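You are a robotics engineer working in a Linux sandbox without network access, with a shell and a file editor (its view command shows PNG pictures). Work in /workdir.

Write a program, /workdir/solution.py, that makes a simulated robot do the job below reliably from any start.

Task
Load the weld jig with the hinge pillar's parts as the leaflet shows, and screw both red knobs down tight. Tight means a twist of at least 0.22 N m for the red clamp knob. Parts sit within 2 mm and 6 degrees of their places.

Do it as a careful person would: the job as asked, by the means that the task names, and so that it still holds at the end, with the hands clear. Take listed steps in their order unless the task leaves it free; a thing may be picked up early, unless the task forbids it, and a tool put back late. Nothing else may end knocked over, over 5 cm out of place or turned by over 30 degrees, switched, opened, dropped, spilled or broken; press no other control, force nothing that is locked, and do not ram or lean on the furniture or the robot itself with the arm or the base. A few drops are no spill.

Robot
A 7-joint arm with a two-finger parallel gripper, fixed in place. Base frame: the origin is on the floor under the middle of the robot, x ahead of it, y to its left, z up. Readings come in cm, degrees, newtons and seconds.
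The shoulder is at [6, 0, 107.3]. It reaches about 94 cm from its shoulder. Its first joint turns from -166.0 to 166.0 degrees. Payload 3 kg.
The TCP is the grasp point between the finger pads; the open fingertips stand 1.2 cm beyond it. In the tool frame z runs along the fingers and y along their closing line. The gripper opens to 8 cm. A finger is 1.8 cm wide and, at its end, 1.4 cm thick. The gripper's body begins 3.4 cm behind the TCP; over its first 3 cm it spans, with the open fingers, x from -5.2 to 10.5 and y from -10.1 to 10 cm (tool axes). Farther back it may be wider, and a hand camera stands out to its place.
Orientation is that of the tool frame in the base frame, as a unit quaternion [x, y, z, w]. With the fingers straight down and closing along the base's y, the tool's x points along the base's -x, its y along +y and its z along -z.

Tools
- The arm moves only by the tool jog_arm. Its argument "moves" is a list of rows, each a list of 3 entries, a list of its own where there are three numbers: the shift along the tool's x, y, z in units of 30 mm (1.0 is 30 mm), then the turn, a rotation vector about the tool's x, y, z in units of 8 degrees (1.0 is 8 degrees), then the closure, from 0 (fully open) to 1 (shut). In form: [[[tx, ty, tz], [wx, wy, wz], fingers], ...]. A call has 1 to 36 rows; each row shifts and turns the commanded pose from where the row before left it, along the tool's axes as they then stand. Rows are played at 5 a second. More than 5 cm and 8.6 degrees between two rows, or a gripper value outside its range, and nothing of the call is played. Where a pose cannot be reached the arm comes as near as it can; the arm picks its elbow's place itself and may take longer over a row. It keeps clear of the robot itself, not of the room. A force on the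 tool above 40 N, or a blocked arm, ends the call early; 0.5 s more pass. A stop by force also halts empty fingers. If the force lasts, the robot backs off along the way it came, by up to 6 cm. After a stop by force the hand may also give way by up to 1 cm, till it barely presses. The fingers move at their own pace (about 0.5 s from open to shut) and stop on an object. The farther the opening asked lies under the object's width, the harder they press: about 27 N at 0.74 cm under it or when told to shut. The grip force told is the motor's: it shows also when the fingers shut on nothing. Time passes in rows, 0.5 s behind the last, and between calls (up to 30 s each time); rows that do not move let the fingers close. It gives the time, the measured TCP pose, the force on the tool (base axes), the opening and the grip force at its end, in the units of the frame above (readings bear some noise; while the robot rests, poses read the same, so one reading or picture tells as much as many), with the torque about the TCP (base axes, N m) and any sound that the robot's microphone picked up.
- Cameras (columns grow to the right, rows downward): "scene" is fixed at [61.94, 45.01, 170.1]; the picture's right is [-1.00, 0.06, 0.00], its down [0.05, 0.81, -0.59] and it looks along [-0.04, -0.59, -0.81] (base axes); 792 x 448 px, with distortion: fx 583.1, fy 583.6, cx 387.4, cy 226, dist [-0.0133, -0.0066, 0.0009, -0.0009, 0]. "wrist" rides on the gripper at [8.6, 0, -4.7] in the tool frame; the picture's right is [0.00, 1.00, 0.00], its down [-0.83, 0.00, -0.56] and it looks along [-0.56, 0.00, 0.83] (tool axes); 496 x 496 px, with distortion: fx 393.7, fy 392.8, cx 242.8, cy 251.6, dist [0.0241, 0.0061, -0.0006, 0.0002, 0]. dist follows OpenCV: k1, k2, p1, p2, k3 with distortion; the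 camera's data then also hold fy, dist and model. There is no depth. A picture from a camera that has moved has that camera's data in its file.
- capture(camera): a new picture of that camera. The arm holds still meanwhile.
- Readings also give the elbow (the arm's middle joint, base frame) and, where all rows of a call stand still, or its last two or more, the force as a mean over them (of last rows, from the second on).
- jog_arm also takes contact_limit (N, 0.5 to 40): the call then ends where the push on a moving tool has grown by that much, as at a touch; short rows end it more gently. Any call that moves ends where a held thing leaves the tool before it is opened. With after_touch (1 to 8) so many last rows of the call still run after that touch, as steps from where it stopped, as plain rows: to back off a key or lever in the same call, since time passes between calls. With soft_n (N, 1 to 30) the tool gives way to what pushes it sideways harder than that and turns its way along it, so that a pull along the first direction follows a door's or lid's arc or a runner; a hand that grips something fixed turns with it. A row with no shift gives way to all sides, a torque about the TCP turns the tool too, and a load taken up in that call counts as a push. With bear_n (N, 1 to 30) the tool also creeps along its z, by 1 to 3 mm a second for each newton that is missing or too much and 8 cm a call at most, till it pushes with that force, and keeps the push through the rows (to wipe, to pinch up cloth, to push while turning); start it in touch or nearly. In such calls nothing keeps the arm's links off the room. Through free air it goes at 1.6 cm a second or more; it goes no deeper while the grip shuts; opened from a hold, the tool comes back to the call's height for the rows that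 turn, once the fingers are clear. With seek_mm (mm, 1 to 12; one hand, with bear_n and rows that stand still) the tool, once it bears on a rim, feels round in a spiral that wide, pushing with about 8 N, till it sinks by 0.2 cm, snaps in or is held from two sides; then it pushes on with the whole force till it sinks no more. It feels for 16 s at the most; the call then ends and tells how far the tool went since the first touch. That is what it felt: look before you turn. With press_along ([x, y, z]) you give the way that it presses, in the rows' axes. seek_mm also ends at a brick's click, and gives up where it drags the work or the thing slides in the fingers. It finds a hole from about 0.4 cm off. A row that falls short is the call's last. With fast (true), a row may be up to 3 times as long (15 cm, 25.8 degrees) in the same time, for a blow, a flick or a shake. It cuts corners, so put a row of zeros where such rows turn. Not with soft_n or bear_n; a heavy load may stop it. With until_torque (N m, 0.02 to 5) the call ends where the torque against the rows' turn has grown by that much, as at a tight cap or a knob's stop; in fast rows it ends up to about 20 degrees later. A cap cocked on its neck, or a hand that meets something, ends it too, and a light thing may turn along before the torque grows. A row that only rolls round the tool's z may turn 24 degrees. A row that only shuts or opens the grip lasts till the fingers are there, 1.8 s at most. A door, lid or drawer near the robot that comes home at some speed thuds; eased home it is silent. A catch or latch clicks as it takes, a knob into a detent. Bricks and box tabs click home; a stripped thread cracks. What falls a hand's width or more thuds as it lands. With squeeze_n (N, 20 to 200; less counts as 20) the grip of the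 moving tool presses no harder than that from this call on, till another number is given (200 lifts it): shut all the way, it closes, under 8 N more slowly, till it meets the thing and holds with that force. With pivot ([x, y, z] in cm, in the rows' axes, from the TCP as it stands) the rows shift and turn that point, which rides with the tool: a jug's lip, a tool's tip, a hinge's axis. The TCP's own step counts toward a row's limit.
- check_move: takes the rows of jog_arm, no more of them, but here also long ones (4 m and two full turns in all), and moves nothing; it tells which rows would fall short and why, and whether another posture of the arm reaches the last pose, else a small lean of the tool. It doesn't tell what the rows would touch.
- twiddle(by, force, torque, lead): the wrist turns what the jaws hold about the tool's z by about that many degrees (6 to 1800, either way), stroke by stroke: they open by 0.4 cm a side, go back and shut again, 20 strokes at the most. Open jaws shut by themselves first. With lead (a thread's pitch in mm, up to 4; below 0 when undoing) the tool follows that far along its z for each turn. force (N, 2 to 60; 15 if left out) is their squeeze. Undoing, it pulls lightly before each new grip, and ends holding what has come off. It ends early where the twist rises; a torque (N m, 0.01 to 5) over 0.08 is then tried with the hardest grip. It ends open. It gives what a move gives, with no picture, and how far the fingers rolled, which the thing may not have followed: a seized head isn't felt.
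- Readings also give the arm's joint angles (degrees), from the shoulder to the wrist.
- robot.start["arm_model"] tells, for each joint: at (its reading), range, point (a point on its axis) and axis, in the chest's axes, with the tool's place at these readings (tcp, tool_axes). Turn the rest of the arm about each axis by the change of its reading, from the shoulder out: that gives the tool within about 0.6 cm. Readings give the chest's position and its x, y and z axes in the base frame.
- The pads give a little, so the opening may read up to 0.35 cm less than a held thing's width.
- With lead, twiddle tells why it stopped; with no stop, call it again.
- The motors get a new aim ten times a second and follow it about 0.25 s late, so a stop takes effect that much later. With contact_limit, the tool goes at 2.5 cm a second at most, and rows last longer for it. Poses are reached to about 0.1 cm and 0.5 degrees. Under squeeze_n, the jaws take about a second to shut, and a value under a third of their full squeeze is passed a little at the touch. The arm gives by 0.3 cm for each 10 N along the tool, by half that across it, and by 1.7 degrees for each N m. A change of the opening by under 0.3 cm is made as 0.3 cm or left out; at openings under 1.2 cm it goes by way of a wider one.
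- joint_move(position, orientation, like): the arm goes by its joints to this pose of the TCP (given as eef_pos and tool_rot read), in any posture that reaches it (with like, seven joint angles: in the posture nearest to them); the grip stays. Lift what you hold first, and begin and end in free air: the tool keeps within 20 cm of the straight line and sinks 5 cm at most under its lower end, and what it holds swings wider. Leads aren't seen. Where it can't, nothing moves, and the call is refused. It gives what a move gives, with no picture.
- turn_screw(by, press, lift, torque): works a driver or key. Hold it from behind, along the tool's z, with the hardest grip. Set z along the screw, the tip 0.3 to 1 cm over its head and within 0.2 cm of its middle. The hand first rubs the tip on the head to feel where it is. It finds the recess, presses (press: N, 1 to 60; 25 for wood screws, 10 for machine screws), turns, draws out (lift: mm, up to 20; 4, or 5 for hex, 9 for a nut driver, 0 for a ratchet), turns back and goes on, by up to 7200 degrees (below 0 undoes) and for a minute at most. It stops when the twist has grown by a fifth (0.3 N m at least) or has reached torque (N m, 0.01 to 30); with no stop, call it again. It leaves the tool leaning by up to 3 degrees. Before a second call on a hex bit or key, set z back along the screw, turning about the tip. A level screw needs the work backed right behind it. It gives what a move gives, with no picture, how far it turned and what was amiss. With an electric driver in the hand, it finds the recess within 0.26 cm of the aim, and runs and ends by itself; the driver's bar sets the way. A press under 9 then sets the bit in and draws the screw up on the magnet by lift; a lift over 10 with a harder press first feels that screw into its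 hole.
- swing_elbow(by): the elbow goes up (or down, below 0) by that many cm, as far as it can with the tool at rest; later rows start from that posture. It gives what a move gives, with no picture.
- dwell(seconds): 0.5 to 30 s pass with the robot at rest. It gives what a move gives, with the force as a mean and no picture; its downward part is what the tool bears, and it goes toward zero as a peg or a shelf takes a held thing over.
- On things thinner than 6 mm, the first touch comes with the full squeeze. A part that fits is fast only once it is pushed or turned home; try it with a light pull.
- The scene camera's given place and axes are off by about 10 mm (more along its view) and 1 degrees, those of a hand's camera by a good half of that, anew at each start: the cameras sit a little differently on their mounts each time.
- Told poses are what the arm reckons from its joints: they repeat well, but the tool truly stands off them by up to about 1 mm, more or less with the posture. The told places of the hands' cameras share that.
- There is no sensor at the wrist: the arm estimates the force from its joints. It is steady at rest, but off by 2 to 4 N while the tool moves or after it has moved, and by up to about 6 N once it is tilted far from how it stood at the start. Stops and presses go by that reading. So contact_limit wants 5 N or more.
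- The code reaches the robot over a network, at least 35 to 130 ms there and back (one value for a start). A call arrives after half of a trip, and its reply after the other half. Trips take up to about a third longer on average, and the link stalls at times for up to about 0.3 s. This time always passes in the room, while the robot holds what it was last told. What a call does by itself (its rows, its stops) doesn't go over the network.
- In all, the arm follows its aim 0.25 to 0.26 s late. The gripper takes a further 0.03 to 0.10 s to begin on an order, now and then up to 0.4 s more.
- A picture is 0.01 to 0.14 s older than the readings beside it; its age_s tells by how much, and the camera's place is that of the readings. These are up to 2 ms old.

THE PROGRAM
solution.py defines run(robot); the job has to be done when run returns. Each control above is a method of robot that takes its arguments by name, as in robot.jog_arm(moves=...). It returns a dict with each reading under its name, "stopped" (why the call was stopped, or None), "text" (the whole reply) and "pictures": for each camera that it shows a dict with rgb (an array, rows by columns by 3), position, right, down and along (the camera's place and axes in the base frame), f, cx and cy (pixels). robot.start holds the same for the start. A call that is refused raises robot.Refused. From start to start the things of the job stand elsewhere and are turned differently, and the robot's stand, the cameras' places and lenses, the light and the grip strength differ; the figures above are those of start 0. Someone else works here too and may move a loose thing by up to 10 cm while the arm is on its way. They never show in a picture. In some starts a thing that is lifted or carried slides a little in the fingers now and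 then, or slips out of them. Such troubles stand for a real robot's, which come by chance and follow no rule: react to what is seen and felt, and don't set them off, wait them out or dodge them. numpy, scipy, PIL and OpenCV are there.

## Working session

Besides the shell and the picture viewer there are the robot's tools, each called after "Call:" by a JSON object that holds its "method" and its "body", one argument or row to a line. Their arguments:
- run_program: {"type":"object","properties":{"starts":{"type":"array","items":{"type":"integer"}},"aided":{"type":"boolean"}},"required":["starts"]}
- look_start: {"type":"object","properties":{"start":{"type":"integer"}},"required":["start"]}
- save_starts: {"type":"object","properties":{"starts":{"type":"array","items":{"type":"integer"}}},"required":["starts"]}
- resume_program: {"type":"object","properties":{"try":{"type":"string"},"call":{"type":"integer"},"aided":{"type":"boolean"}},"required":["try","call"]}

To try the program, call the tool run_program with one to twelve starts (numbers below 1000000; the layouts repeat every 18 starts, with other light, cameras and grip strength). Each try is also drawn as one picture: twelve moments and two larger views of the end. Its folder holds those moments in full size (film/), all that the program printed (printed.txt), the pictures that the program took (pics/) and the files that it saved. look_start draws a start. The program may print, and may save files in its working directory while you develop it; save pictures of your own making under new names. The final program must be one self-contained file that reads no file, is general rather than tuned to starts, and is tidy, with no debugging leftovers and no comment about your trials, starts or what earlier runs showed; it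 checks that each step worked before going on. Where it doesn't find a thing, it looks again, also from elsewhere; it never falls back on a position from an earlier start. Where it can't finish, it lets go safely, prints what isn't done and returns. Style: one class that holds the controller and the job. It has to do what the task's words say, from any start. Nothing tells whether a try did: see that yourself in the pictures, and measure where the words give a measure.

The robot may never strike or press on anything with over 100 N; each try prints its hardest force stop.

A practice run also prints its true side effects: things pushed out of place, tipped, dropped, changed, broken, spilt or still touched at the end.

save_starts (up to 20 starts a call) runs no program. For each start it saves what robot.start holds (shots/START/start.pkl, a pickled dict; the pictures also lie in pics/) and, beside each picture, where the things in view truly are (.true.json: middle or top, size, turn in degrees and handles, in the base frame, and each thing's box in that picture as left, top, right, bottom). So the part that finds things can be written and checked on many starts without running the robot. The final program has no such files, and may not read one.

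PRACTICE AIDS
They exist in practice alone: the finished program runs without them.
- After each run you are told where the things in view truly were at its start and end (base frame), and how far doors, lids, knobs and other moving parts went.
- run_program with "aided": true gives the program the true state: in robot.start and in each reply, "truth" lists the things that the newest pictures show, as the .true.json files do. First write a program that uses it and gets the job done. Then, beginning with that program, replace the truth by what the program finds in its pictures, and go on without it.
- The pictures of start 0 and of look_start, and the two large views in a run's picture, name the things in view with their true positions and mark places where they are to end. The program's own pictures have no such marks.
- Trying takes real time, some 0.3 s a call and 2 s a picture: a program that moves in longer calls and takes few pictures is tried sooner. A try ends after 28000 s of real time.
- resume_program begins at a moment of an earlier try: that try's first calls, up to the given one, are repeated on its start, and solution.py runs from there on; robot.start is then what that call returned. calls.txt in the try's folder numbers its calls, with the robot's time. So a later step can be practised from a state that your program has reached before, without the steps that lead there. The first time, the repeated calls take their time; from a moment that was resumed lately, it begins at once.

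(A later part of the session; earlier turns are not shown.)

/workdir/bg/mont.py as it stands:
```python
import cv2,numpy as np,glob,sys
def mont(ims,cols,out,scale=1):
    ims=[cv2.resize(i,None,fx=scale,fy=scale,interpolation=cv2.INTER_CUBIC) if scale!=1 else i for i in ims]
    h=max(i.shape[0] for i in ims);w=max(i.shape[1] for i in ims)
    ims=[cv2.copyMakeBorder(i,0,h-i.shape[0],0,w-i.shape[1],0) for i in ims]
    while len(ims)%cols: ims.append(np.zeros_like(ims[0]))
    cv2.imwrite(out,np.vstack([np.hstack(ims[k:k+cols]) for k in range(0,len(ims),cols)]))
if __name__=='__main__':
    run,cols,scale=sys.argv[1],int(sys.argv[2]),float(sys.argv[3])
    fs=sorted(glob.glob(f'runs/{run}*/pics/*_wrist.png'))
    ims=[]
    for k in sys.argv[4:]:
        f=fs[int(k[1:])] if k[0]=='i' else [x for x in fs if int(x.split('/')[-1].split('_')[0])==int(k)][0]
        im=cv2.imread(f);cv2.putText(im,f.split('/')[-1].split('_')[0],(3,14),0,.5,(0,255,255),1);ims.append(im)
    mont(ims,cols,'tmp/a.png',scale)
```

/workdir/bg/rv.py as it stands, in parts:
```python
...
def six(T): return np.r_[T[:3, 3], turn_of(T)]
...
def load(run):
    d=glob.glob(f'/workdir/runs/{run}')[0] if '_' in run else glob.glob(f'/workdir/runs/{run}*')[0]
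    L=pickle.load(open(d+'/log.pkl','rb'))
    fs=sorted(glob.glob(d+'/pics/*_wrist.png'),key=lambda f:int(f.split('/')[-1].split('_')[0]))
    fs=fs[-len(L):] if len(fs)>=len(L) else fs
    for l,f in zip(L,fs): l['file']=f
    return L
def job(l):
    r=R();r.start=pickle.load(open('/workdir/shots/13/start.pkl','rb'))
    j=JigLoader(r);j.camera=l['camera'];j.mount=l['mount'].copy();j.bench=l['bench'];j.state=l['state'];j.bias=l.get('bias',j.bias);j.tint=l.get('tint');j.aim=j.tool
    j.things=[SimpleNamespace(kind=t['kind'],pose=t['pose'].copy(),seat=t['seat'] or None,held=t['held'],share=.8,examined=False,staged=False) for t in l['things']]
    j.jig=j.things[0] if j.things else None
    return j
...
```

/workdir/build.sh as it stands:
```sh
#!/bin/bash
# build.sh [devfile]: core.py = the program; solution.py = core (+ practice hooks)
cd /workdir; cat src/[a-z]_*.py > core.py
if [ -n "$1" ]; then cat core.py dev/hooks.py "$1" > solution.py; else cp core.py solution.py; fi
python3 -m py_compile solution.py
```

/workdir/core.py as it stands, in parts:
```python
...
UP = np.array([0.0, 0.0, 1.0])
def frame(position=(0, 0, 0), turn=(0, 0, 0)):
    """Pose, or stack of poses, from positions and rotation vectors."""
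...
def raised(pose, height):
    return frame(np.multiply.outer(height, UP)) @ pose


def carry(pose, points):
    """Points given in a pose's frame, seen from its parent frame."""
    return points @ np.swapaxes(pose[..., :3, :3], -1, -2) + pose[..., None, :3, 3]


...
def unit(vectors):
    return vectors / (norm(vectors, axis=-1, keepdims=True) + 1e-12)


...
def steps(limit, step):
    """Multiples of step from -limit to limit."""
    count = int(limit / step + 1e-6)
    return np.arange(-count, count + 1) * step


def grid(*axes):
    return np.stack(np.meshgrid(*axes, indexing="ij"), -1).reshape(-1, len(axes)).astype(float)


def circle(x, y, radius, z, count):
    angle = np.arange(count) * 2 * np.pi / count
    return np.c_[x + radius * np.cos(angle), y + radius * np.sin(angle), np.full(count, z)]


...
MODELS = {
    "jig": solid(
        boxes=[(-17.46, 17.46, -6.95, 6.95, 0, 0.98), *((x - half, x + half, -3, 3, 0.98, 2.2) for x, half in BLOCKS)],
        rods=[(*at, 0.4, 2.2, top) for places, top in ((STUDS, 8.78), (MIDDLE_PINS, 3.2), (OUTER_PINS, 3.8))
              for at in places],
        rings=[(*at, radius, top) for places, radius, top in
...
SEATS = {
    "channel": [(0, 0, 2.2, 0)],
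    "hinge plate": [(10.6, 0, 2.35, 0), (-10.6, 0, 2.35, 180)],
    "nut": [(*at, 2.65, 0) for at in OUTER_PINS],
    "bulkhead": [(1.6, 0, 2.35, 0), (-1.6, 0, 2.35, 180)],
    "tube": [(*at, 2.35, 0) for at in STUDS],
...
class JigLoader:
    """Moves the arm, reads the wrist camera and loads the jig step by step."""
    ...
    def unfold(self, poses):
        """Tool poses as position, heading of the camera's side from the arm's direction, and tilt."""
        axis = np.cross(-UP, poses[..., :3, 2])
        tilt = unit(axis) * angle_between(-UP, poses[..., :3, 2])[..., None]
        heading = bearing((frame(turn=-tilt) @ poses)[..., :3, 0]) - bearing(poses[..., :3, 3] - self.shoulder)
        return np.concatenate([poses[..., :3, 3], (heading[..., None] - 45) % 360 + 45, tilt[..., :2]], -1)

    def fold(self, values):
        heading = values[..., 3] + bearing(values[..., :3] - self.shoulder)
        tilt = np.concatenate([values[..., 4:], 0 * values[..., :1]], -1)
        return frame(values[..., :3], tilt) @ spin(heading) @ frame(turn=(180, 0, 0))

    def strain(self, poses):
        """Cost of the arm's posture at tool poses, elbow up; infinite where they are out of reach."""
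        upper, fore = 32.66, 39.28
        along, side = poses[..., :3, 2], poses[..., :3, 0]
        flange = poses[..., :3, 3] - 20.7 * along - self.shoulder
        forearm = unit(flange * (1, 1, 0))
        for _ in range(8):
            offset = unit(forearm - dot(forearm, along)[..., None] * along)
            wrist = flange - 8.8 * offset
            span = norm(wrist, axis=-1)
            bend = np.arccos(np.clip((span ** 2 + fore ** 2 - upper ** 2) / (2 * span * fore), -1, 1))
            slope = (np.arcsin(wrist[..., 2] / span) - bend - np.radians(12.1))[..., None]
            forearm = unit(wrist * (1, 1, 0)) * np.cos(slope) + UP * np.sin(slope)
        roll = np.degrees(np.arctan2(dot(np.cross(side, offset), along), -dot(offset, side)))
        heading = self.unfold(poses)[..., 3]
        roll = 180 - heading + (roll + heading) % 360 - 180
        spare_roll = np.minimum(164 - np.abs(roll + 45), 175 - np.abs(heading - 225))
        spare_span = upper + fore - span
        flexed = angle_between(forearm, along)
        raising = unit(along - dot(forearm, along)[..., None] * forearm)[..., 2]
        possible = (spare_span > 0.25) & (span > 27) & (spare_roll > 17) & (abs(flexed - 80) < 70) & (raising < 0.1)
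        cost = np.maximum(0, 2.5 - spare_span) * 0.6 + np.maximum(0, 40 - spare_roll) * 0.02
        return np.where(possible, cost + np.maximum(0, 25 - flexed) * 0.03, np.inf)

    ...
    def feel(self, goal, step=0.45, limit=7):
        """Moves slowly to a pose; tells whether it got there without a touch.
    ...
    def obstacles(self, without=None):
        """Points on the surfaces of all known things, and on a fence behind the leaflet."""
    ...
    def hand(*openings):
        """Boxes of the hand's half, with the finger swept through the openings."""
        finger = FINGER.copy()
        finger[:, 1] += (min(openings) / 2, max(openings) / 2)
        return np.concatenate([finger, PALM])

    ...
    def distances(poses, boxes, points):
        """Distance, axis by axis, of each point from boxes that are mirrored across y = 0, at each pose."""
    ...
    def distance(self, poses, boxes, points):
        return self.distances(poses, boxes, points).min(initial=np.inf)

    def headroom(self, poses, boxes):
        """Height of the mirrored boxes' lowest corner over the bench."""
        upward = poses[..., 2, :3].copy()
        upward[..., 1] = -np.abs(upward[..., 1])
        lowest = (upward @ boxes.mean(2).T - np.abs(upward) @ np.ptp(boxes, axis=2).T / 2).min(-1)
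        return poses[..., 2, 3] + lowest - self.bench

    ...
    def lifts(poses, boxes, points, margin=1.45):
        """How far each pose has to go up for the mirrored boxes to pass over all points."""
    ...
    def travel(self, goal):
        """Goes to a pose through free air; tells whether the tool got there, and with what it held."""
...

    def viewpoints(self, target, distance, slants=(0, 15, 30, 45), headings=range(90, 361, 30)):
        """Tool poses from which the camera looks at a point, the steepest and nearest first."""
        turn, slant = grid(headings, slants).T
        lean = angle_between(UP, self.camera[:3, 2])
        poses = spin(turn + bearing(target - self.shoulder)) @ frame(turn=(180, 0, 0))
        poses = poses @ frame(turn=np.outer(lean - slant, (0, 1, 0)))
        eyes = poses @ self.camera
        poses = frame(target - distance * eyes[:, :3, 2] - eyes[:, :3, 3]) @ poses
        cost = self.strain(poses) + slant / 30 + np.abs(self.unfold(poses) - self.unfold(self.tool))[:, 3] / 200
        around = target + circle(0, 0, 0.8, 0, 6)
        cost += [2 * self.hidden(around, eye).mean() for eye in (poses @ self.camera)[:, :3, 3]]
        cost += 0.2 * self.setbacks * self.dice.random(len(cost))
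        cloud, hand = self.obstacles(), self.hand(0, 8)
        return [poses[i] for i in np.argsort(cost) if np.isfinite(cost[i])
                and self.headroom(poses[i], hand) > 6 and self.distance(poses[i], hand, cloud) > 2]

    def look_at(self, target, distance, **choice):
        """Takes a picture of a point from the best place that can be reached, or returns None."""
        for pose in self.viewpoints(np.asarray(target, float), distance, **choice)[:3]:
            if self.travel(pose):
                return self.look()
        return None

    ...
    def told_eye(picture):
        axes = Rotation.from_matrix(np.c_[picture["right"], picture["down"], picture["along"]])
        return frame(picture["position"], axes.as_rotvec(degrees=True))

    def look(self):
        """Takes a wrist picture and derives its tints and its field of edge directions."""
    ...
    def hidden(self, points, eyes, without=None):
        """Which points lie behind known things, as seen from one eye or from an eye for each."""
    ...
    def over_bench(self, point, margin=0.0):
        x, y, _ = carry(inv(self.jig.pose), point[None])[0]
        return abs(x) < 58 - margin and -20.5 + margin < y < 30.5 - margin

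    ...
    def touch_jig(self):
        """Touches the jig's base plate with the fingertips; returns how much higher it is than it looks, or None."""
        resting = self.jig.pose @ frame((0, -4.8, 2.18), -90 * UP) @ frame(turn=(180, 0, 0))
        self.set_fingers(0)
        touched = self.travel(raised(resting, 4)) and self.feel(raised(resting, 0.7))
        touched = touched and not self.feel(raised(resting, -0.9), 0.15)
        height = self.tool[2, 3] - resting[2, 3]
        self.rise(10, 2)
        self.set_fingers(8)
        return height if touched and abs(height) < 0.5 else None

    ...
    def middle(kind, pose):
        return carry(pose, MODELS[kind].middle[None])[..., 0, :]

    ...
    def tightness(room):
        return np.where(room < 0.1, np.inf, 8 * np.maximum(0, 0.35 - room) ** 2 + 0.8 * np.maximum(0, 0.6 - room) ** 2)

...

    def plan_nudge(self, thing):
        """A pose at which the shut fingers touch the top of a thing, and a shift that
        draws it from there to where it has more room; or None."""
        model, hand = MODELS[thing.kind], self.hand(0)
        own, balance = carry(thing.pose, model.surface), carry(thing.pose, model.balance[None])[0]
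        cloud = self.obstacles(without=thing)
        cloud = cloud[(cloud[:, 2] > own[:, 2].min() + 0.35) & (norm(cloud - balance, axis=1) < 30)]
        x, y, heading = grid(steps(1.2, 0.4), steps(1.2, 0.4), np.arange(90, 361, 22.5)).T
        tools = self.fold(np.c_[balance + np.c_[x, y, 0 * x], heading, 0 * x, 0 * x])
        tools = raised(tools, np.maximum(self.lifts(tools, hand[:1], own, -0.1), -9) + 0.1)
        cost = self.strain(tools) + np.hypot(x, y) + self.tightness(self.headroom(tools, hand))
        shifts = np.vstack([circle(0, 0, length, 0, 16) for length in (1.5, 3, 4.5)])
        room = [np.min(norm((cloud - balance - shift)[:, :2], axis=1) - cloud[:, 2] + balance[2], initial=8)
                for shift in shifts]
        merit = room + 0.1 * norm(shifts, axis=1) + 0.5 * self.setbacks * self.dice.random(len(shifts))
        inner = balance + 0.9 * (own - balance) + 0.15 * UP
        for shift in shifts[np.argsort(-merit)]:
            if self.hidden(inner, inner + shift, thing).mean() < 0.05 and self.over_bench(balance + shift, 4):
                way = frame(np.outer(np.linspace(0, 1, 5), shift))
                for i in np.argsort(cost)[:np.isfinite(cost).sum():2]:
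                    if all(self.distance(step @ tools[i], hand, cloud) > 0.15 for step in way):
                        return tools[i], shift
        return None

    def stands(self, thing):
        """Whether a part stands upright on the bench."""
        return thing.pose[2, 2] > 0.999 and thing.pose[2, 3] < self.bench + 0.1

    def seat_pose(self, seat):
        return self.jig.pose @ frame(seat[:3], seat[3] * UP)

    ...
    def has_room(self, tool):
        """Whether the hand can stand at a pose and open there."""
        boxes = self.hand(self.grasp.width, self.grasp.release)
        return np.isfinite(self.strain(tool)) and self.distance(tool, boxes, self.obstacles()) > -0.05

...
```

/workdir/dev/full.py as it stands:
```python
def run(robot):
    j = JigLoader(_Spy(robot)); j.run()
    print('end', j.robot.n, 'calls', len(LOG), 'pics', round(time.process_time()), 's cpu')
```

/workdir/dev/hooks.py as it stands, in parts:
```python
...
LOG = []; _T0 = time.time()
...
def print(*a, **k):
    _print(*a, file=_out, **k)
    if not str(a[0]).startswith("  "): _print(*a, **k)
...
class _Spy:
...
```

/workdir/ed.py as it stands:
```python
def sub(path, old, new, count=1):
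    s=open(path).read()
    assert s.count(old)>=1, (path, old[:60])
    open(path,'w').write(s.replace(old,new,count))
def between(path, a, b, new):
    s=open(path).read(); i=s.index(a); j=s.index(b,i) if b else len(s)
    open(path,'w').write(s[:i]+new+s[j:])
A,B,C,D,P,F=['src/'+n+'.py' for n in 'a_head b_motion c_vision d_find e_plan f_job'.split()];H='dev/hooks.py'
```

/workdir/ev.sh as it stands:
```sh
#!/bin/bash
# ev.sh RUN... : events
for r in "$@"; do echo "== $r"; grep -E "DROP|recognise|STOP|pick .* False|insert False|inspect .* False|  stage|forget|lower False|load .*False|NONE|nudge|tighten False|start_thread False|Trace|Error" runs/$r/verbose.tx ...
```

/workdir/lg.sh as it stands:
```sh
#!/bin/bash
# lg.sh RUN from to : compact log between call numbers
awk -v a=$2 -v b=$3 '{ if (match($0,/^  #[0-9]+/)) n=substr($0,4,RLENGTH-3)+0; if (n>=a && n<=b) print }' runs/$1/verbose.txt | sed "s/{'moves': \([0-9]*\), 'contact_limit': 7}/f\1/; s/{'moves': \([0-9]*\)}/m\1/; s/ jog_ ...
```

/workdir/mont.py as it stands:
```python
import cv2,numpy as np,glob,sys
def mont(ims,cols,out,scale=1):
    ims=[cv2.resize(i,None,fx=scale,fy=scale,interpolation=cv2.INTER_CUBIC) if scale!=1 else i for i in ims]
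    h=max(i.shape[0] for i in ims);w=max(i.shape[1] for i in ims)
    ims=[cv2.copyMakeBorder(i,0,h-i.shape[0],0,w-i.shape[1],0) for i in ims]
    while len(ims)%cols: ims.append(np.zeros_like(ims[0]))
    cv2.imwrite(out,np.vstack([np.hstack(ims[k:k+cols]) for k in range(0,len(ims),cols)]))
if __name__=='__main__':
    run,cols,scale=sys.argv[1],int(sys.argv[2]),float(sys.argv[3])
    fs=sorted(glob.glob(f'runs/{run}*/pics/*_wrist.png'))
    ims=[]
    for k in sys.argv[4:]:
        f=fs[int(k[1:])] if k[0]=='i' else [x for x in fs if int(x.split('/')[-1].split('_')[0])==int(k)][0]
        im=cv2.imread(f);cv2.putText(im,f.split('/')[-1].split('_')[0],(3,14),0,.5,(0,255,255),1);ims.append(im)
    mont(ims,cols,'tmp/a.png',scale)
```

```bash
cd /workdir; ./ev.sh 022_start122 | head -40; ./ev.sh 022_start119 022_start120 022_start121 022_start123 022_start124
```

```text
== 022_start122
 forget hinge plate #65 at [75.3 43.4 74.2]
 pick hinge plate False #65
 rec hinge plate #73 0.34 J [27.6 28.3 1.1] tilt 0 side -101 te [-0.16 0.1 -0.17] yaw 0.5 tilt 0
 rec hinge plate #75 0.00 
 plan hinge plate r 90.5 NONE
 plan hinge plate r 90.5 NONE
 nudge hinge plate NONE
 forget hinge plate #77 at [80.5 51.3 74.2]
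 stage hinge plate #77
 rec hinge plate #80 0.00 
 rec hinge plate #103 0.00 
 rec hinge plate #115 -0.00 J [2.1 0.1 7.9] tilt 113 side -4 te [ 5.49 -23.81 -6.93] yaw -51.9 tilt 0
 rec hinge plate #122 -0.04 J [-7.7 1.5 5.4] tilt 108 side 47 te [ 11.43 -31.8 -4.44] yaw 45.0 tilt 0
 rec hinge plate #129 -0.04 J [8.7 0.8 6.5] tilt 115 side 43 te [ 0.34 -19.67 -5.58] yaw 53.5 tilt 0
 rec hinge plate #160 0.00 
 rec hinge plate #167 0.00 
 rec hinge plate #174 0.00 
 rec hinge plate #188 -0.06 J [6.2 2.3 3.2] tilt 112 side 139 te [ 1.41 -4.91 0.14] yaw -24.8 tilt 0
 rec hinge plate #195 0.00 J [-6.5 2. 3.4] tilt 111 side 143 te [ 10.58 -13.71 -0.08] yaw -25.3 tilt 0
 rec hinge plate #202 0.11 J [10.3 -0.2 2.7] tilt 175 side -90 te [ 0.29 -0.23 0.62] yaw 0.0 tilt 0
 rec hinge plate #208 -0.06 J [ 8.9 0.1 12.2] tilt 64 side 7 te [ 1.12 -1.48 -8.89] yaw -75.1 tilt 0
 plan hinge plate r 60.1 NONE
 nudge hinge plate NONE
 forget hinge plate #210 at [48.1 42.9 78. ]
 stage hinge plate #210
 rec hinge plate #217 -0.07 J [ 4.9 -0.3 4.4] tilt 11 side -1 te [ 4.18 -3.96 -1.05] yaw -89.9 tilt 0
 rec hinge plate #226 -0.06 J [6.3 1.9 3.4] tilt 116 side 134 te [ 1.66 -4.56 -0.11] yaw -23.9 tilt 0
 rec hinge plate #233 0.00 
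 rec hinge plate #244 0.00 
 rec hinge plate #255 0.00 
 rec hinge plate #265 -0.09 J [-11.4 -0.2 2.6] tilt 174 side 180 te [ 15.62 -15.64 0.68] yaw -2.7 tilt 0
 rec hinge plate #276 0.00 
 rec hinge plate #283 0.00 
 rec hinge plate #301 -0.07 J [6.6 2.1 3.7] tilt 113 side 143 te [ 1.25 -4.49 -0.37] yaw -28.1 tilt 0
 rec hinge plate #308 -0.01 J [-11.5 0.2 2.1] tilt 156 side -167 te [ 15.45 -15.94 1.27] yaw -9.4 tilt 0
 rec hinge plate #315 0.07 J [10.4 -0.2 2.9] tilt 177 side -92 te [ 0.24 -0.22 0.42] yaw 0.0 tilt 0
 rec hinge plate #321 -0.07 J [ 6.1 0.3 12.1] tilt 65 side -0 te [ 2.92 -3.52 -8.78] yaw 89.8 tilt 0
 rec hinge plate #326 0.00 
 rec hinge plate #333 0.00 
== 022_start119
 STOP #22 row 6: the force on the tool passed its limit at 40 N (the readings are from after the stop)
 forget hinge plate #57 at [70.3 1.6 74.1]
 pick hinge plate False #57
 rec hinge plate #64 0.32 J [50.4 -8.5 1.1] tilt 0 side 27 te [ 0.01 -0.1 -0.05] yaw 0.5 tilt 0
 insert False #198
 forget bulkhead #205 at [16.9 76.6 74.3]
 rec bulkhead #213 0.34 J [-40.1 6.7 1.3] tilt 0 side -60 te [ 0. -0.11 -0.05] yaw -0.2 tilt 0
 insert False #224
 forget bulkhead #231 at [17. 76.6 74.3]
 rec bulkhead #239 0.35 J [-40.1 6.8 1.3] tilt 0 side 147 te [-0.02 -0.17 -0.05] yaw 0.3 tilt 0
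 forget bulkhead #262 at [12.8 70.3 74.1]
 pick bulkhead False #262
 rec bulkhead #270 0.33 J [-38.7 -0.9 1.3] tilt 0 side -175 te [-0.04 -0.16 -0.05] yaw 0.4 tilt 0
== 022_start120
== 022_start121
 forget nut #144 at [42.6 9.4 74.1]
 pick nut False #144
 rec nut #151 0.55 J [ 3.2 -11.9 0.6] tilt 0 side -85 te [-0.03 0.02 -0.13] yaw -64.9 tilt 0
== 022_start123
 forget nut #106 at [35.5 28.3 74.1]
 pick nut False #106
 rec nut #113 0.56 J [ 2.4 -10.7 0.6] tilt 0 side -159 te [ 0.09 -0.14 -0.18] yaw 72.9 tilt 0
 start_thread False #407 knob
== 022_start124
 forget hinge plate #59 at [70.1 10. 74.1]
 pick hinge plate False #59
 rec hinge plate #66 0.43 J [44.6 2.2 1.1] tilt 0 side -152 te [-0.01 -0.17 -0.08] yaw 0.0 tilt 0
 forget hinge plate #89 at [64. -3.1 74.1]
 pick hinge plate False #89
 rec hinge plate #96 0.38 J [ 49.9 -11.5 1.1] tilt 0 side 28 te [ 0.06 -0.15 -0.08] yaw 0.2 tilt 0
```

View /workdir/runs/022_start122/film.png

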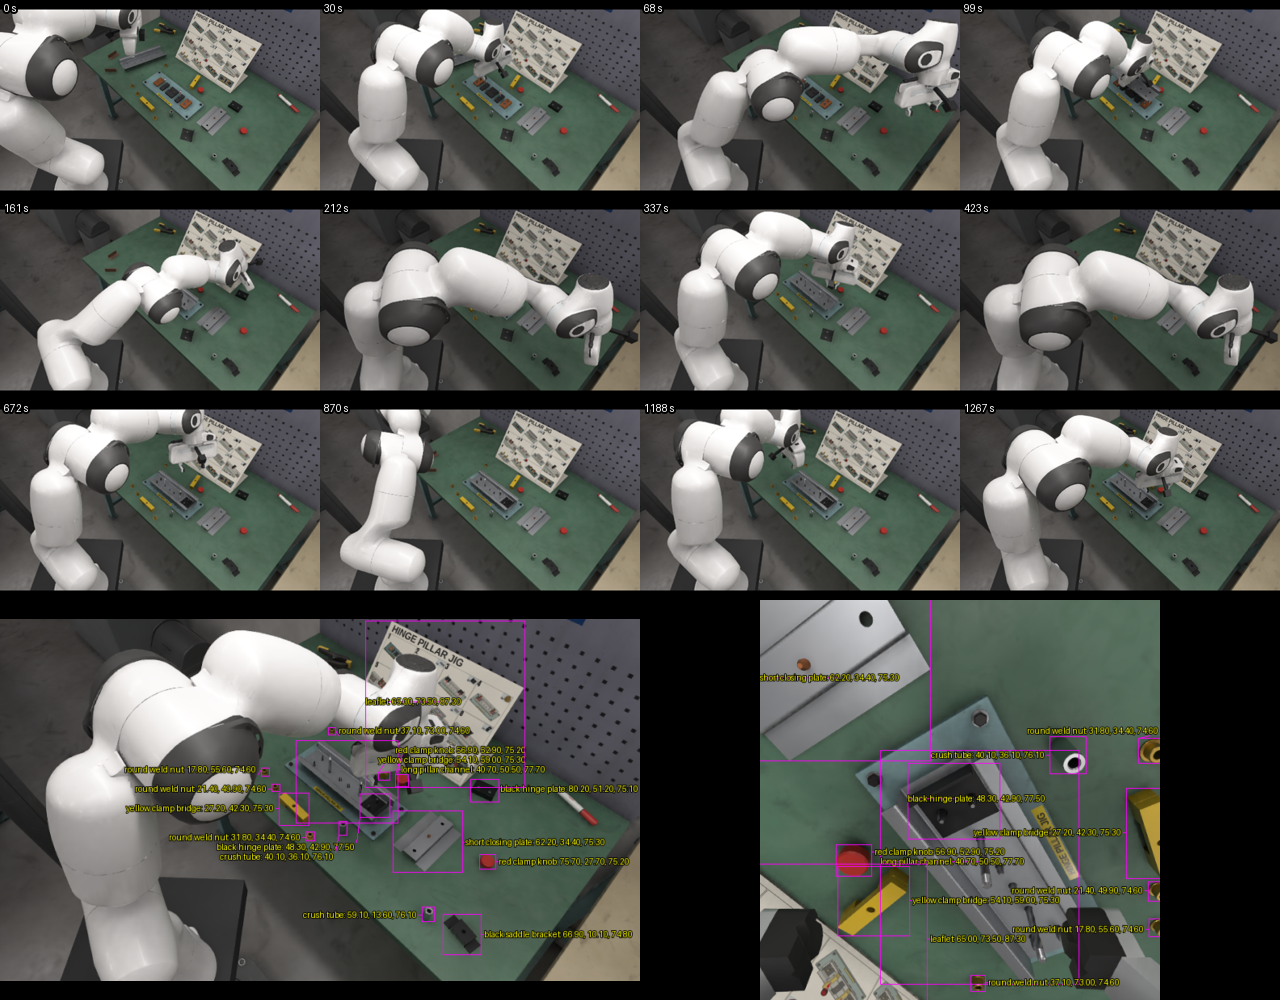

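```bash
cd /workdir && ./lg.sh 022_start119 16 30 200;  ./lg.sh 022_start119 186 200 200; ./lg.sh 022_start122 64 82 200
```

```text
 #16 look ['look_at', 'calibrate']
 jig 0.77 moved [ 1.71 0.14 -0.81 -0.5 -0.37 -0.01] J [ 1.12 1.3 -0.81 -0.1 -0.62 -0.01] 
 #17 m18 [39.39, 42.52, 93.9] F[0.7, 0.6, 0.5] gap 7.99 0.0 
 travel True #17 
 #18 look ['look_at', 'calibrate']
 jig 0.78 moved [ 2.37 1.5 -0.57 0.14 -0.61 0.08] J [ 0.63 2.73 -0.57 0.53 -0.33 0.08] 
 #19 m1 [39.38, 42.52, 93.91] F[0.7, 0.6, 0.5] gap 0.0 22.7 
 #20 m30 [37.21, 40.12, 80.13] F[-1.0, -0.3, -3.0] gap 0.0 22.7 
 travel True #20 
 #21 f8 [37.2, 40.11, 76.84] F[2.2, 0.1, 0.3] gap 0.0 23.1 
 felt True [ 0.04 0.01 -0.05 0.04 -0.11 0.14]
 STOP #22 ROW 6: the force on the tool passed its limit at 40 N (the readings are from after the stop); the commanded pose is now the measured one
 #22 f11 [37.15, 40.12, 76.23] F[1.7, 0.5, -1.4] gap 0.0 0.1 ROW 6: the force on the tool passed its limit at 40 N (the ['stops so far: 1, the hardest at 40 N']
 felt False [ 0.07 0.05 -1.04 -0.11 -0.04 0.14]
 #23 m5 [37.17, 40.1, 86.17] F[-0.7, 0.0, -2.7] gap 0.0 0.0 ['stops so far: 1, the hardest at 40 N']
 #24 m1 [37.16, 40.06, 86.17] F[0.5, -0.3, -2.1] gap 7.99 0.2 ['stops so far: 1, the hardest at 40 N']
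 touch 0.14374037707904108 seen bench 73.908
 calibrated True jig [ 40.667 43.603 74.051 0. -0. -45.043] mount [ 0.054 1.305 -0.276 -0.327 -0.137 0.411] bias [0.036 0.067 0.001] cam [ 8.968 -0.003 -4.473]
 #25 m16 [9.03, 66.99, 108.08] F[0.4, 0.6, -2.2] gap 7.99 0.1 ['stops so far: 1, the hardest at 40 N']
 travel True #25 
 #26 look ['look_at', 'survey']
 #27 m10 [25.42, 59.94, 109.58] F[-0.3, 0.8, -1.6] gap 7.99 0.1 ['stops so far: 1, the hardest at 40 N']
 travel True #27 
 #28 look ['look_at', 'survey']
 #29 m11 [41.25, 43.85, 109.64] F[0.3, 1.4, -1.2] gap 7.99 0.1 ['stops so far: 1, the hardest at 40 N']
 travel True #29 
 #30 look ['look_at', 'survey']
 #186 m2 [46.93, 34.78, 85.42] F[-0.6, 0.5, -2.3] gap 2.29 0.0 ['stops so far: 1, the hardest at 40 N']
 #187 look ['inspect', 'g']
 nut 0.76 moved [ 0.04 0.06 -0.05 1.11 -0.17 0.01] J [ 10.59 -1.53 2.6 0.34 1.16 -74.99] te [-0.06 -0.22 0.02] yaw 20.0 tilt 0
 inspect nut True #187
 load nut True #187
 plan bulkhead r 77.3 cost 2.21 w 0.2 tcp [ 1.4 -2. 2.2] pick [238. 10. 11.] put [176. 11. -11.] tilt 0->0
 #188 m1 [46.93, 34.79, 85.39] F[-0.5, 0.5, -2.1] gap 1.39 0.1 ['stops so far: 1, the hardest at 40 N']
 #189 m18 [20.25, 75.48, 84.24] F[-0.7, 1.4, -2.9] gap 1.39 0.0 ['stops so far: 1, the hardest at 40 N']
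 travel True #189 
 #190 look ['pick', 'g']
 bulkhead 0.77 moved [-0.11 0.05 0. -0. 0. -0.2 ] J [-40.07 6.51 -0. -0. 0. 93.29] te [ 0.04 -0.07 -0.05] yaw -0.2 tilt 0
 #191 m3 [19.34, 76.19, 80.24] F[1.4, 0.8, -1.6] gap 1.39 0.1 ['stops so far: 1, the hardest at 40 N']
 #192 f8 [19.31, 76.2, 77.08] F[0.2, 0.5, -2.6] gap 1.39 0.0 ['stops so far: 1, the hardest at 40 N']
 felt True [-0.03 0.03 -0.02 0.27 -0.11 0.05]
 #193 f4 [19.32, 76.22, 76.2] F[-0.8, 0.8, -0.1] gap 1.39 0.1 ['stops so far: 1, the hardest at 40 N']
 felt True [-0.02 0.01 0.06 0.27 -0.11 0.05]
 #194 m1 [19.31, 76.21, 76.22] F[-0.7, 0.5, 0.3] gap 0.14 28.8 ['stops so far: 1, the hardest at 40 N']
 #195 {'moves': 6, 'contact_limit': 16} [19.34, 76.17, 79.23] F[-0.3, 1.0, -4.3] gap 0.16 28.7 ['stops so far: 1, the hardest at 40 N']
 felt True [ 0.03 0.03 -0.01 0.11 0.09 0.15]
 #196 look ['measure_hold', 'check_hold']
 bulkhead 0.78 moved [-0.04 -0.02 -0.09 0.33 0.52 0.15] J [-40.05 6.53 3.14 0.14 -0.79 92.93] te [ 0.03 -0.17 -0.19] yaw 0.1 tilt 1
 check_hold True #196 bulkhead
 pick bulkhead True #196
 #197 m36 [41.51, 40.17, 82.27] F[0.1, 0.4, -2.2] gap 0.16 29.5 ['stops so far: 1, the hardest at 40 N']
 travel True #197 bulkhead
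 #198 look ['measure_hold', 'check_hold']
 bulkhead 0.76 moved [-0.01 0. -0.01 -0.03 -0.29 0.11] J [ 1.6 0.2 6.17 0.04 -0.06 0.14] te [-0.04 -0.1 -0.12] yaw -0.1 tilt 0
 check_hold True #198 bulkhead
 has_room False #198 bulkhead
 insert False #198
 #199 m36 [19.91, 76.82, 79.27] F[1.2, 2.0, -1.9] gap 0.16 28.6 ['stops so far: 1, the hardest at 40 N']
 #200 m2 [19.28, 76.13, 79.29] F[0.3, 1.7, -3.0] gap 0.16 29.0 ['stops so far: 1, the hardest at 40 N']
 travel True #200 bulkhead
 #64 m5 [71.78, 42.49, 79.22] F[-1.0, 0.7, -0.5] gap 1.29 0.0 
 #65 m2 [71.33, 42.81, 83.0] F[-0.2, -0.6, -2.5] gap 1.29 0.0 
 forget hinge plate #65 at [75.3 43.4 74.2]
 pick hinge plate False #65
 #66 m1 [71.33, 42.83, 83.1] F[-0.2, -0.2, -2.3] gap 7.99 0.0 
 #67 m14 [70.64, 42.21, 94.3] F[0.4, 0.6, -2.0] gap 7.99 0.0 
 travel True #67 
 #68 look ['look_at', 'examine']
 #69 m36 [66.76, 42.93, 92.85] F[0.0, 0.6, -1.7] gap 7.99 0.1 
 #70 m1 [66.75, 42.94, 92.85] F[-0.1, 0.7, -1.8] gap 7.99 0.0 
 travel True #70 
 #71 look ['look_at', 'examine']
 #72 m15 [72.57, 38.62, 94.09] F[0.8, 0.3, 0.1] gap 7.99 0.1 
 travel True #72 
 #73 look ['look_at', 'examine']
 recognise hinge plate #73 0.34 J [27.6 28.3 1.1] tilt 0 side -101 te [-0.16 0.1 -0.17] yaw 0.5 tilt 0
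 #74 m27 [75.87, 49.91, 89.32] F[0.9, 0.7, 0.1] gap 7.99 0.0 
 travel True #74 
 #75 look ['look_at', 'examine']
 recognise hinge plate #75 0.00 
 plan hinge plate r 90.5 NONE
 #76 m22 [18.5, 68.03, 103.66] F[1.2, 0.3, -1.0] gap 7.99 0.1 
 travel True #76 
 #77 look ['look_at', 'free_spot']
 plan hinge plate r 90.5 NONE
 nudge hinge plate NONE
 forget hinge plate #77 at [80.5 51.3 74.2]
 stage hinge plate #77
 #78 m1 [18.53, 68.02, 103.66] F[1.0, 0.3, -1.0] gap 7.99 0.1 
 #79 m22 [76.09, 49.94, 94.26] F[-1.1, 0.2, -1.3] gap 7.99 0.1 
 travel True #79 
 #80 look ['look_at', 'examine']
 recognise hinge plate #80 0.00 
 #81 m26 [73.68, 37.18, 99.4] F[-0.3, 1.2, -0.8] gap 7.99 0.0 
 travel True #81 
 #82 look ['look_at', 'leads']
```

```bash
cd /workdir && grep -h -E "calibrated|touch " runs/022*/verbose.txt | cut -c1-200; for r in runs/021* runs/022*; do grep -B3 "  touch " $r/verbose.txt >/dev/null; grep -E "'moves': 11, 'contact_limit'" $r/verbose.txt | head -1 | cut -c1-220; done; python3 - <<'E'
from rv import *
for run in ('022_start119','022_start120'):
    L=load(run)
    for l in L[:9]:
        j=job(l);j.bias=np.zeros(3)
        print(run,l['n'],six(inv(j.tool)@j.told_eye(l['pic'])),l['pic']['f'],l['pic'].get('age_s'))
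E
```

```text
  touch 0.14374037707904108 seen bench 73.908 [0.0s]
  calibrated True jig [ 40.667  43.603  74.051   0.     -0.    -45.043] mount [ 0.054  1.305 -0.276 -0.327 -0.137  0.411] bias [0.036 0.067 0.001] cam [ 8.968 -0.003 -4.473] [2.1s]
  touch 0.09116357690903953 seen bench 73.989 [0.0s]
  calibrated True jig [ 37.065  40.057  74.081  -0.      0.    -45.061] mount [-0.238  0.274 -0.032  0.621  0.349  0.097] bias [-0.042  0.104  0.041] cam [ 8.584  0.004 -4.719] [2.0s]
  touch 0.08575494267452655 seen bench 74.019 [0.0s]
  calibrated True jig [ 54.539   6.909  74.105  -0.     -0.    -90.131] mount [ 0.264  0.259 -0.75   0.268  0.462 -0.263] bias [-0.078  0.047  0.025] cam [ 8.577 -0.004 -4.733] [2.1s]
  touch 0.10124374851319828 seen bench 74.072 [0.0s]
  calibrated True jig [ 40.855  50.589  74.173  -0.     -0.    -45.047] mount [ 0.291  0.048 -0.784  0.103  0.752 -0.146] bias [0.101 0.045 0.053] cam [ 8.563  0.011 -4.717] [2.1s]
  touch 0.1460066733318257 seen bench 74.004 [0.0s]
  calibrated True jig [ 36.995  40.111  74.15    0.     -0.    -45.084] mount [-0.265  0.048 -0.279  0.213  0.024 -0.121] bias [-0.07   0.072  0.04 ] cam [ 8.566  0.005 -4.71 ] [2.2s]
  touch 0.12957393580774124 seen bench 73.955 [0.0s]
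  calibrated True jig [ 37.047  40.058  74.085   0.     -0.    -45.18 ] mount [0.294 0.051 0.391 0.265 0.146 0.184] bias [-0.016  0.059 -0.015] cam [ 8.59  -0.012 -4.765] [2.2s]
  #22 jog_arm {'moves': 11, 'contact_limit': 7} t45.5 p[40.87, 29.31, 76.19] F[-1.5, 0.1, -0.6] gap 0.0 27.5 q[37, 24, 2, 143, -6, 12, -1] stopped in row 6: the force on the tool changed by as much as was aske 
  #22 jog_arm {'moves': 11, 'contact_limit': 7} t46.0 p[47.87, 36.54, 76.22] F[-0.3, 0.5, 2.5] gap 0.0 33.1 q[46, 34, -4, 124, 6, 22, -8] stopped in row 7: the force on the tool changed by as much as was aske 
  #24 jog_arm {'moves': 11, 'contact_limit': 7} t54.1 p[47.1, -30.08, 76.23] F[2.5, -0.5, -1.2] gap 0.0 27.3 q[-64, 32, 23, 131, -34, 22, 33] stopped in row 7: the force on the tool changed by as much as was aske 
  #22 jog_arm {'moves': 11, 'contact_limit': 7} t47.3 p[30.18, 47.14, 76.24] F[1.0, 0.0, 1.1] gap 0.0 27.5 q[50, 32, 10, 129, -16, 21, 30] stopped in row 8: the force on the tool changed by as much as was aske 
  #22 jog_arm {'moves': 11, 'contact_limit': 7} t47.5 p[30.16, 47.18, 76.21] F[0.8, -1.3, 1.3] gap 0.0 28.8 q[61, 31, 2, 129, -2, 20, 19] stopped in row 7: the force on the tool changed by as much as was aske 
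  #22 jog_arm {'moves': 11, 'contact_limit': 7} t47.8 p[37.15, 40.12, 76.23] F[1.7, 0.5, -1.4] gap 0.0 0.1 q[66, 30, -11, 133, 18, 19, -6] stopped in row 6: the force on the tool passed its limit at 40 N (the  ['stops so
  #22 jog_arm {'moves': 11, 'contact_limit': 7} t47.8 p[33.68, 36.57, 76.22] F[-0.3, -0.3, 1.9] gap 0.0 16.6 q[64, 25, -9, 142, 15, 14, -3] stopped in row 7: the force on the tool changed by as much as was aske 
  #20 jog_arm {'moves': 11, 'contact_limit': 7} t42.7 p[49.88, 6.78, 76.26] F[0.3, 0.5, 1.2] gap 0.0 20.5 q[18, 24, -6, 145, 14, 12, -2] stopped in row 7: the force on the tool changed by as much as was aske 
  #22 jog_arm {'moves': 11, 'contact_limit': 7} t46.9 p[37.37, 47.1, 76.31] F[0.2, 0.8, 0.2] gap 0.0 31.4 q[64, 35, -7, 121, 9, 24, 5] stopped in row 6: the force on the tool changed by as much as was aske 
  #22 jog_arm {'moves': 11, 'contact_limit': 7} t47.1 p[33.73, 36.62, 76.27] F[0.9, -1.6, -0.2] gap 0.0 31.8 q[57, 25, -3, 143, 5, 12, 4] stopped in row 8: the force on the tool changed by as much as was aske 
  #22 jog_arm {'moves': 11, 'contact_limit': 7} t46.2 p[33.7, 36.61, 76.28] F[-0.1, -1.0, -0.2] gap 0.0 26.9 q[53, 25, 0, 143, 0, 13, 8] stopped in row 7: the force on the tool changed by as much as was aske 
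022_start119 2 [  8.926   0.048  -4.517 -26.845 -26.737  87.127] 393.7 0.09
022_start119 4 [  8.921   0.049  -4.508 -26.963 -26.863  87.142] 393.7 0.077
022_start119 6 [  8.881   0.007  -4.486 -26.878 -26.797  87.04 ] 393.7 0.077
022_start119 8 [  8.901   0.045  -4.513 -26.857 -26.807  87.058] 393.7 0.083
022_start119 10 [  8.887  -0.001  -4.471 -26.88  -26.735  87.147] 393.7 0.1
022_start119 12 [  8.986   0.069  -4.47  -26.836 -26.746  87.075] 393.7 0.07
022_start119 14 [  8.906   0.018  -4.497 -26.912 -26.788  87.153] 393.7 0.095
022_start119 16 [  8.928  -0.101  -4.46  -26.801 -26.903  87.107] 393.7 0.077
022_start119 18 [  9.019  -0.035  -4.481 -26.72  -26.836  87.183] 393.7 0.094
022_start120 2 [  8.615   0.148  -4.756 -26.646 -26.78   87.049] 393.7 0.126
022_start120 4 [  8.542   0.1    -4.785 -26.753 -26.758  87.067] 393.7 0.121
022_start120 6 [  8.536   0.094  -4.762 -26.807 -26.682  87.122] 393.7 0.101
022_start120 8 [  8.566   0.108  -4.812 -26.722 -26.649  87.111] 393.7 0.128
022_start120 10 [  8.532   0.099  -4.778 -26.753 -26.659  87.022] 393.7 0.111
022_start120 12 [  8.697   0.07   -4.754 -26.727 -26.841  87.019] 393.7 0.1
022_start120 14 [  8.564   0.101  -4.742 -26.841 -26.791  87.091] 393.7 0.114
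022_start120 16 [  8.463  -0.024  -4.78  -26.883 -26.709  87.07 ] 393.7 0.116
022_start120 18 [  8.579  -0.095  -4.725 -26.909 -26.775  87.085] 393.7 0.096
```

```bash
cd /workdir && for r in runs/0[12]*; do [ -f $r/verbose.txt ] && grep -o "hardest at [0-9]* N" $r/verbose.txt | tail -1 | sed "s|^|${r#runs/} |"; done; grep -h -A1 "STOP.*force" runs/01[5-9]*/verbose.txt runs/02*/verbose.txt | grep -v STOP | grep -v '^--' | cut -c1-130; ./lg.sh 022_start122 58 65 200; python3 - <<'E'
from rv import *
L=load('022_start119')
for n in (198,224):
    l=[l for l in L if l['n']==n][0];j=job(l);th=[t for t in j.things if t.held][0];j.held=th
    part=inv(l['part']);f=l['fits'][-1]
    for name,part in (('before',l['part']),('after',inv(j.told_eye(l['pic'])@inv(j.camera))@f['pose'])):
        tool=raised(j.seat_pose(SEATS['bulkhead'][0]),0.1)@inv(part);cl=j.obstacles();B=j.hand(0.2,1.3)
        d=j.distances(tool,B,cl);i=d.argmin()
        print(n,name,inv(part)[:3,3],j.strain(tool),d[i],'at J',carry(inv(j.jig.pose),cl[[i]])[0],'tool',carry(inv(tool),cl[[i]])[0])
E
```

```text
017_start1 hardest at 40 N
018_start24 hardest at 40 N
018_start29 hardest at 46 N
020_start118 hardest at 40 N
022_start119 hardest at 40 N
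  #869 jog_arm {'moves': 4, 'contact_limit': 8} t1557.3 p[44.22, 32.87, 81.91] F[0.5, 0.9, 0.7] gap 2.28 0.0 q[10, 23, 28, 135, -2
  #278 jog_arm {'moves': 1} t493.8 p[44.36, 16.83, 77.58] F[-1.9, 1.1, 1.7] gap 1.7 35.7 q[24, 19, 0, 151, 0, 11, 0] stopped in ro
  #792 jog_arm {'moves': 36} t1729.2 p[40.68, 25.26, 78.06] F[-0.9, -1.6, 0.1] gap 3.26 39.6 q[44, 19, -6, 148, 5, 15, -2] stopped
  #162 jog_arm {'moves': 1} t297.9 p[35.08, -23.62, 75.5] F[0.3, -0.9, -1.2] gap 1.52 35.0 q[-40, 20, 1, 153, 2, 15, 3] stopped in
  #312 jog_arm {'moves': 1} t528.7 p[23.19, -56.47, 75.45] F[0.1, -0.7, -0.8] gap 4.29 35.0 q[-70, 38, -2, 116, 3, 26, -98] stoppe
  #22 jog_arm {'moves': 11, 'contact_limit': 7} t47.8 p[37.15, 40.12, 76.23] F[1.7, 0.5, -1.4] gap 0.0 0.1 q[66, 30, -11, 133, 18,
 #58 look ['pick', 'g']
 hinge plate 0.81 moved [ 0.03 0.16 0. 0. -0. -0.08] J [ 29.43 19.26 -0. -0. 0. -85.66] te [-0.21 0.02 -0.17] yaw -0.3 tilt 0
 #59 m3 [71.8, 42.43, 80.23] F[0.7, 1.3, -0.5] gap 1.46 0.1 
 #60 f8 [71.7, 42.48, 76.96] F[0.8, 0.7, -0.8] gap 1.46 0.1 
 felt True [-0.08 -0.05 -0.01 0.16 -0.09 -0.19]
 #61 f4 [71.73, 42.44, 76.15] F[-0.2, 0.7, -0.8] gap 1.46 0.0 
 felt True [-0.04 -0.03 0.01 -0.09 -0.27 0.25]
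 #62 m1 [71.73, 42.43, 76.16] F[-0.3, 0.6, -0.7] gap 0.0 30.9 
 #63 m1 [71.73, 42.44, 76.16] F[-0.2, 0.6, -0.8] gap 1.29 0.0 
 #64 m5 [71.78, 42.49, 79.22] F[-1.0, 0.7, -0.5] gap 1.29 0.0 
 #65 m2 [71.33, 42.81, 83.0] F[-0.2, -0.6, -2.5] gap 1.29 0.0 
 forget hinge plate #65 at [75.3 43.4 74.2]
 pick hinge plate False #65
198 before [ 1.398 -1.996  2.048] inf 0.32793498 at J [ 5.59 -3.6   5.15] tool [ 1.377 -2.583 -1.072]
198 after [ 1.401 -1.993  2.045] inf 0.3367622 at J [ 4.892 -3.6    5.15 ] tool [ 1.387 -1.878 -1.064]
224 before [ 1.394 -2.054  2.086] inf 0.32566595 at J [ 0.2  -3.6   5.15] tool [ 1.326  2.794 -1.005]
224 after [ 1.397 -2.059  2.089] 0.676049269499107 0.31701612 at J [ 0.2  -3.6   5.15] tool [ 1.317  2.803 -0.99 ]
```

```bash
cd /workdir && python3 - <<'E'
from ed import *
sub(D,"frame((0, -4.8, 2.18), -90 * UP)","frame((0, -4.8, 2.25), -90 * UP)")
sub(D,"not self.feel(raised(resting, -0.9), 0.15)","not self.feel(raised(resting, -0.9), 0.08)")
sub(B,'''    def strain(self, poses):
        """Cost of the arm's posture at tool poses, elbow up; infinite where they are out of reach."""''','''    def strain(self, poses, reserve=10):
        """Cost of the arm's posture at tool poses, elbow up; infinite where
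        they are out of reach or leave the wrist's joints less than a reserve."""''')
sub(B,'''        possible = (spare_span > 0.25) & (span > 27) & (spare_roll > 17) & (abs(flexed - 80) < 70) & (raising < 0.1)
''','''        possible = (spare_span > 0.25) & (span > 27) & (raising < 0.1)
        possible &= np.minimum(spare_roll - 7, 80 - np.abs(flexed - 80)) > reserve
''')
sub(F,"np.isfinite(self.strain(tool)) and","np.isfinite(self.strain(tool, 4)) and")
sub(B,"def viewpoints(self, target, distance, slants=(0, 15, 30, 45), headings=range(90, 361, 30)):","def viewpoints(self, target, distance, slants, headings):")
between(B,"    def look_at(",None,'''    def look_at(self, target, distance, slants, headings=range(90, 361, 30)):
        """Takes a picture of a point from the best place that can be reached, or returns None.
        A far point is looked at from farther back and more aslant."""
        poses = self.viewpoints(target, distance, slants, headings)
        for pose in (poses or self.viewpoints(target, distance + 6, (45, 55), headings))[:3]:
            if self.travel(pose):
                return self.look()
        return None
''')
between(P,"    def plan_nudge(","    def stands(",'''    def touches(self, own, balance):
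        """Tool poses at which the shut fingers' tips press on a thing's points from above, the best first.
        To reach a far thing they lean outward, and touch it on its near side."""
        hand, inward = self.hand(0), unit((self.shoulder - balance) * (1, 1, 0))
        near, aside, heading, lean = grid(np.arange(-1.2, 6, 0.4), steps(1.2, 0.4),
                                          np.arange(90, 361, 22.5), (0, 20, 40)).T
        offsets = np.outer(near, inward) + np.outer(aside, np.cross(UP, inward))
        tools = self.fold(np.c_[balance + offsets, heading, np.outer(lean, np.cross(UP, inward)[:2])])
        lift, drawn = (np.maximum(self.lifts(frame(way) @ tools, hand[:1], own, -0.1), -9) for way in (0 * UP, 0.4 * inward))
        tools = raised(tools, lift + 0.1)
        cost = self.strain(tools) + norm(offsets, axis=1) + self.tightness(self.headroom(tools, hand))
        cost += lean * (0.05 + np.maximum(lift - drawn, 0))
        return [tool for tool in tools[np.argsort(cost)[:min(np.isfinite(cost).sum(), 600)]]
                if self.distance(tool, hand[1:], own) > 0]

    def plan_nudge(self, thing):
        """A pose at which the shut fingers touch the top of a thing, and a shift that
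        draws it from there to where it has more room and is within reach; or None."""
        model, hand = MODELS[thing.kind], self.hand(0)
        own, balance = carry(thing.pose, model.surface), carry(thing.pose, model.balance[None])[0]
        cloud = self.obstacles(without=thing)
        cloud = cloud[(cloud[:, 2] > own[:, 2].min() + 0.35) & (norm(cloud - balance, axis=1) < 30)]
        tools = self.touches(own, balance)
        shifts = np.vstack([circle(0, 0, length, 0, 16) for length in (1.5, 3, 4.5)])
        room = [np.min(norm((cloud - balance - shift)[:, :2], axis=1) - cloud[:, 2] + balance[2], initial=8)
                for shift in shifts]
        merit = room + 0.1 * norm(shifts, axis=1) + 0.5 * self.setbacks * self.dice.random(len(shifts))
        merit -= 3 * np.maximum(norm((balance + shifts - self.shoulder)[:, :2], axis=1) - 80, 0)
        inner = balance + 0.9 * (own - balance) + 0.15 * UP
        for shift in shifts[np.argsort(-merit)]:
            if self.hidden(inner, inner + shift, thing).mean() < 0.05 and self.over_bench(balance + shift, 4):
                way = frame(np.outer(np.linspace(0, 1, 5), shift))
                for tool in tools:
                    if all(self.distance(step @ tool, hand, cloud) > 0.15 for step in way):
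                        return tool, shift
        return None

''')
E
grep -n "look_at(" src/*.py | cut -c1-170; ./build.sh dev/full.py
cat > t_n.py <<'E'
from rv import *
import time,resource
for a in sys.argv[1:]:
    run,n=a.split(':');l=[l for l in load(run) if l['n']==int(n)][0];j=job(l);r=l['rec'];m=MODELS[r['kind']];pose=r['pose']
    th=SimpleNamespace(kind=r['kind'],pose=pose,seat=None);j.things.append(th);t=time.time()
    p=j.plan_nudge(th)
    print(a,'NONE' if not p else (j.unfold(p[0]).round(1),carry(inv(pose)@p[0],np.array([[0,0,1.2]])).round(1),p[1].round(1),j.strain(p[0]),j.headroom(p[0],j.hand(0))),time.time()-t,resource.getrusage(0).ru_maxrss/1e3)
    c=j.middle(th.kind,pose);c[2]=j.bench+2
    for d in (19+1.8*m.radius,15+1.8*m.radius):
      print([ (len(j.viewpoints(c,d,s,h)),len(j.viewpoints(c,d+6,(45,55),h))) for s,h in (((0, 15, 30), (180, 150, 210, 340)), ((30, 40, 20), range(90, 151, 15)),((30, 40, 20), range(210, 301, 15)))])
E
python3 t_n.py 022_start122:73; grep -l "  nudge" runs/*/verbose.txt
```

```text
src/b_motion.py:269:    def look_at(self, target, distance, slants, headings=range(90, 361, 30)):
src/d_find.py:27:            view = self.look_at(place, 55, slants=(15, 25), headings=[180])
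src/d_find.py:68:            view = self.look_at(self.on_jig(x, 0, 2), distance, slants=[slant], headings=[heading, heading - 15])
src/d_find.py:94:            view = self.look_at(self.on_jig(0, 26, 8), distance, slants=slants, headings=[180])
src/d_find.py:185:        views = [self.look_at(self.on_jig(x, 2), 44, slants=(10, 25, 40)) for x in (-46, -23, 0, 23, 46)]
src/d_find.py:323:            views = [self.look_at(centre, 19 + 1.8 * model.radius - 4 * again, slants=slants, headings=headings)
src/d_find.py:352:            view = self.look_at(place, 38, slants=(10, 25, 40))
src/d_find.py:385:            view = self.look_at(looked_at, 38, slants=(10, 25, 40))
src/f_job.py:193:            view = self.look_at(seat[:3, 3], 18, slants=(15, 30), headings=headings) if headings else self.look()
022_start122:73 (array([ 79. ,  49.8,  77.8, 337.5,  22.5, -33. ]), array([[ 1.4, -0.2,  2.7]]), array([-3.2, -3.2,  0. ]), array(1.243), np.float64(1.8799065589804513)) 0.6677334308624268 286.132
[(1, 6), (0, 4), (0, 4)]
[(1, 6), (0, 3), (0, 3)]
runs/018_start19/verbose.txt
runs/018_start20/verbose.txt
runs/018_start24/verbose.txt
runs/019_start111/verbose.txt
runs/022_start122/verbose.txt
```

```bash
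cd /workdir && cat > dev/part.py <<'E'
def run(robot):
    j = JigLoader(_Spy(robot))
    for k in list(SEATS)[2:]: SEATS_k = k
    load = j.load
    j.load = lambda kind: load(kind) if kind in ('channel', 'hinge plate') else False
    j.run()
    print('end', j.robot.n, 'calls', len(LOG), 'pics', round(time.process_time()), 's cpu')
E
./build.sh dev/part.py
```

```text
(no output)
```

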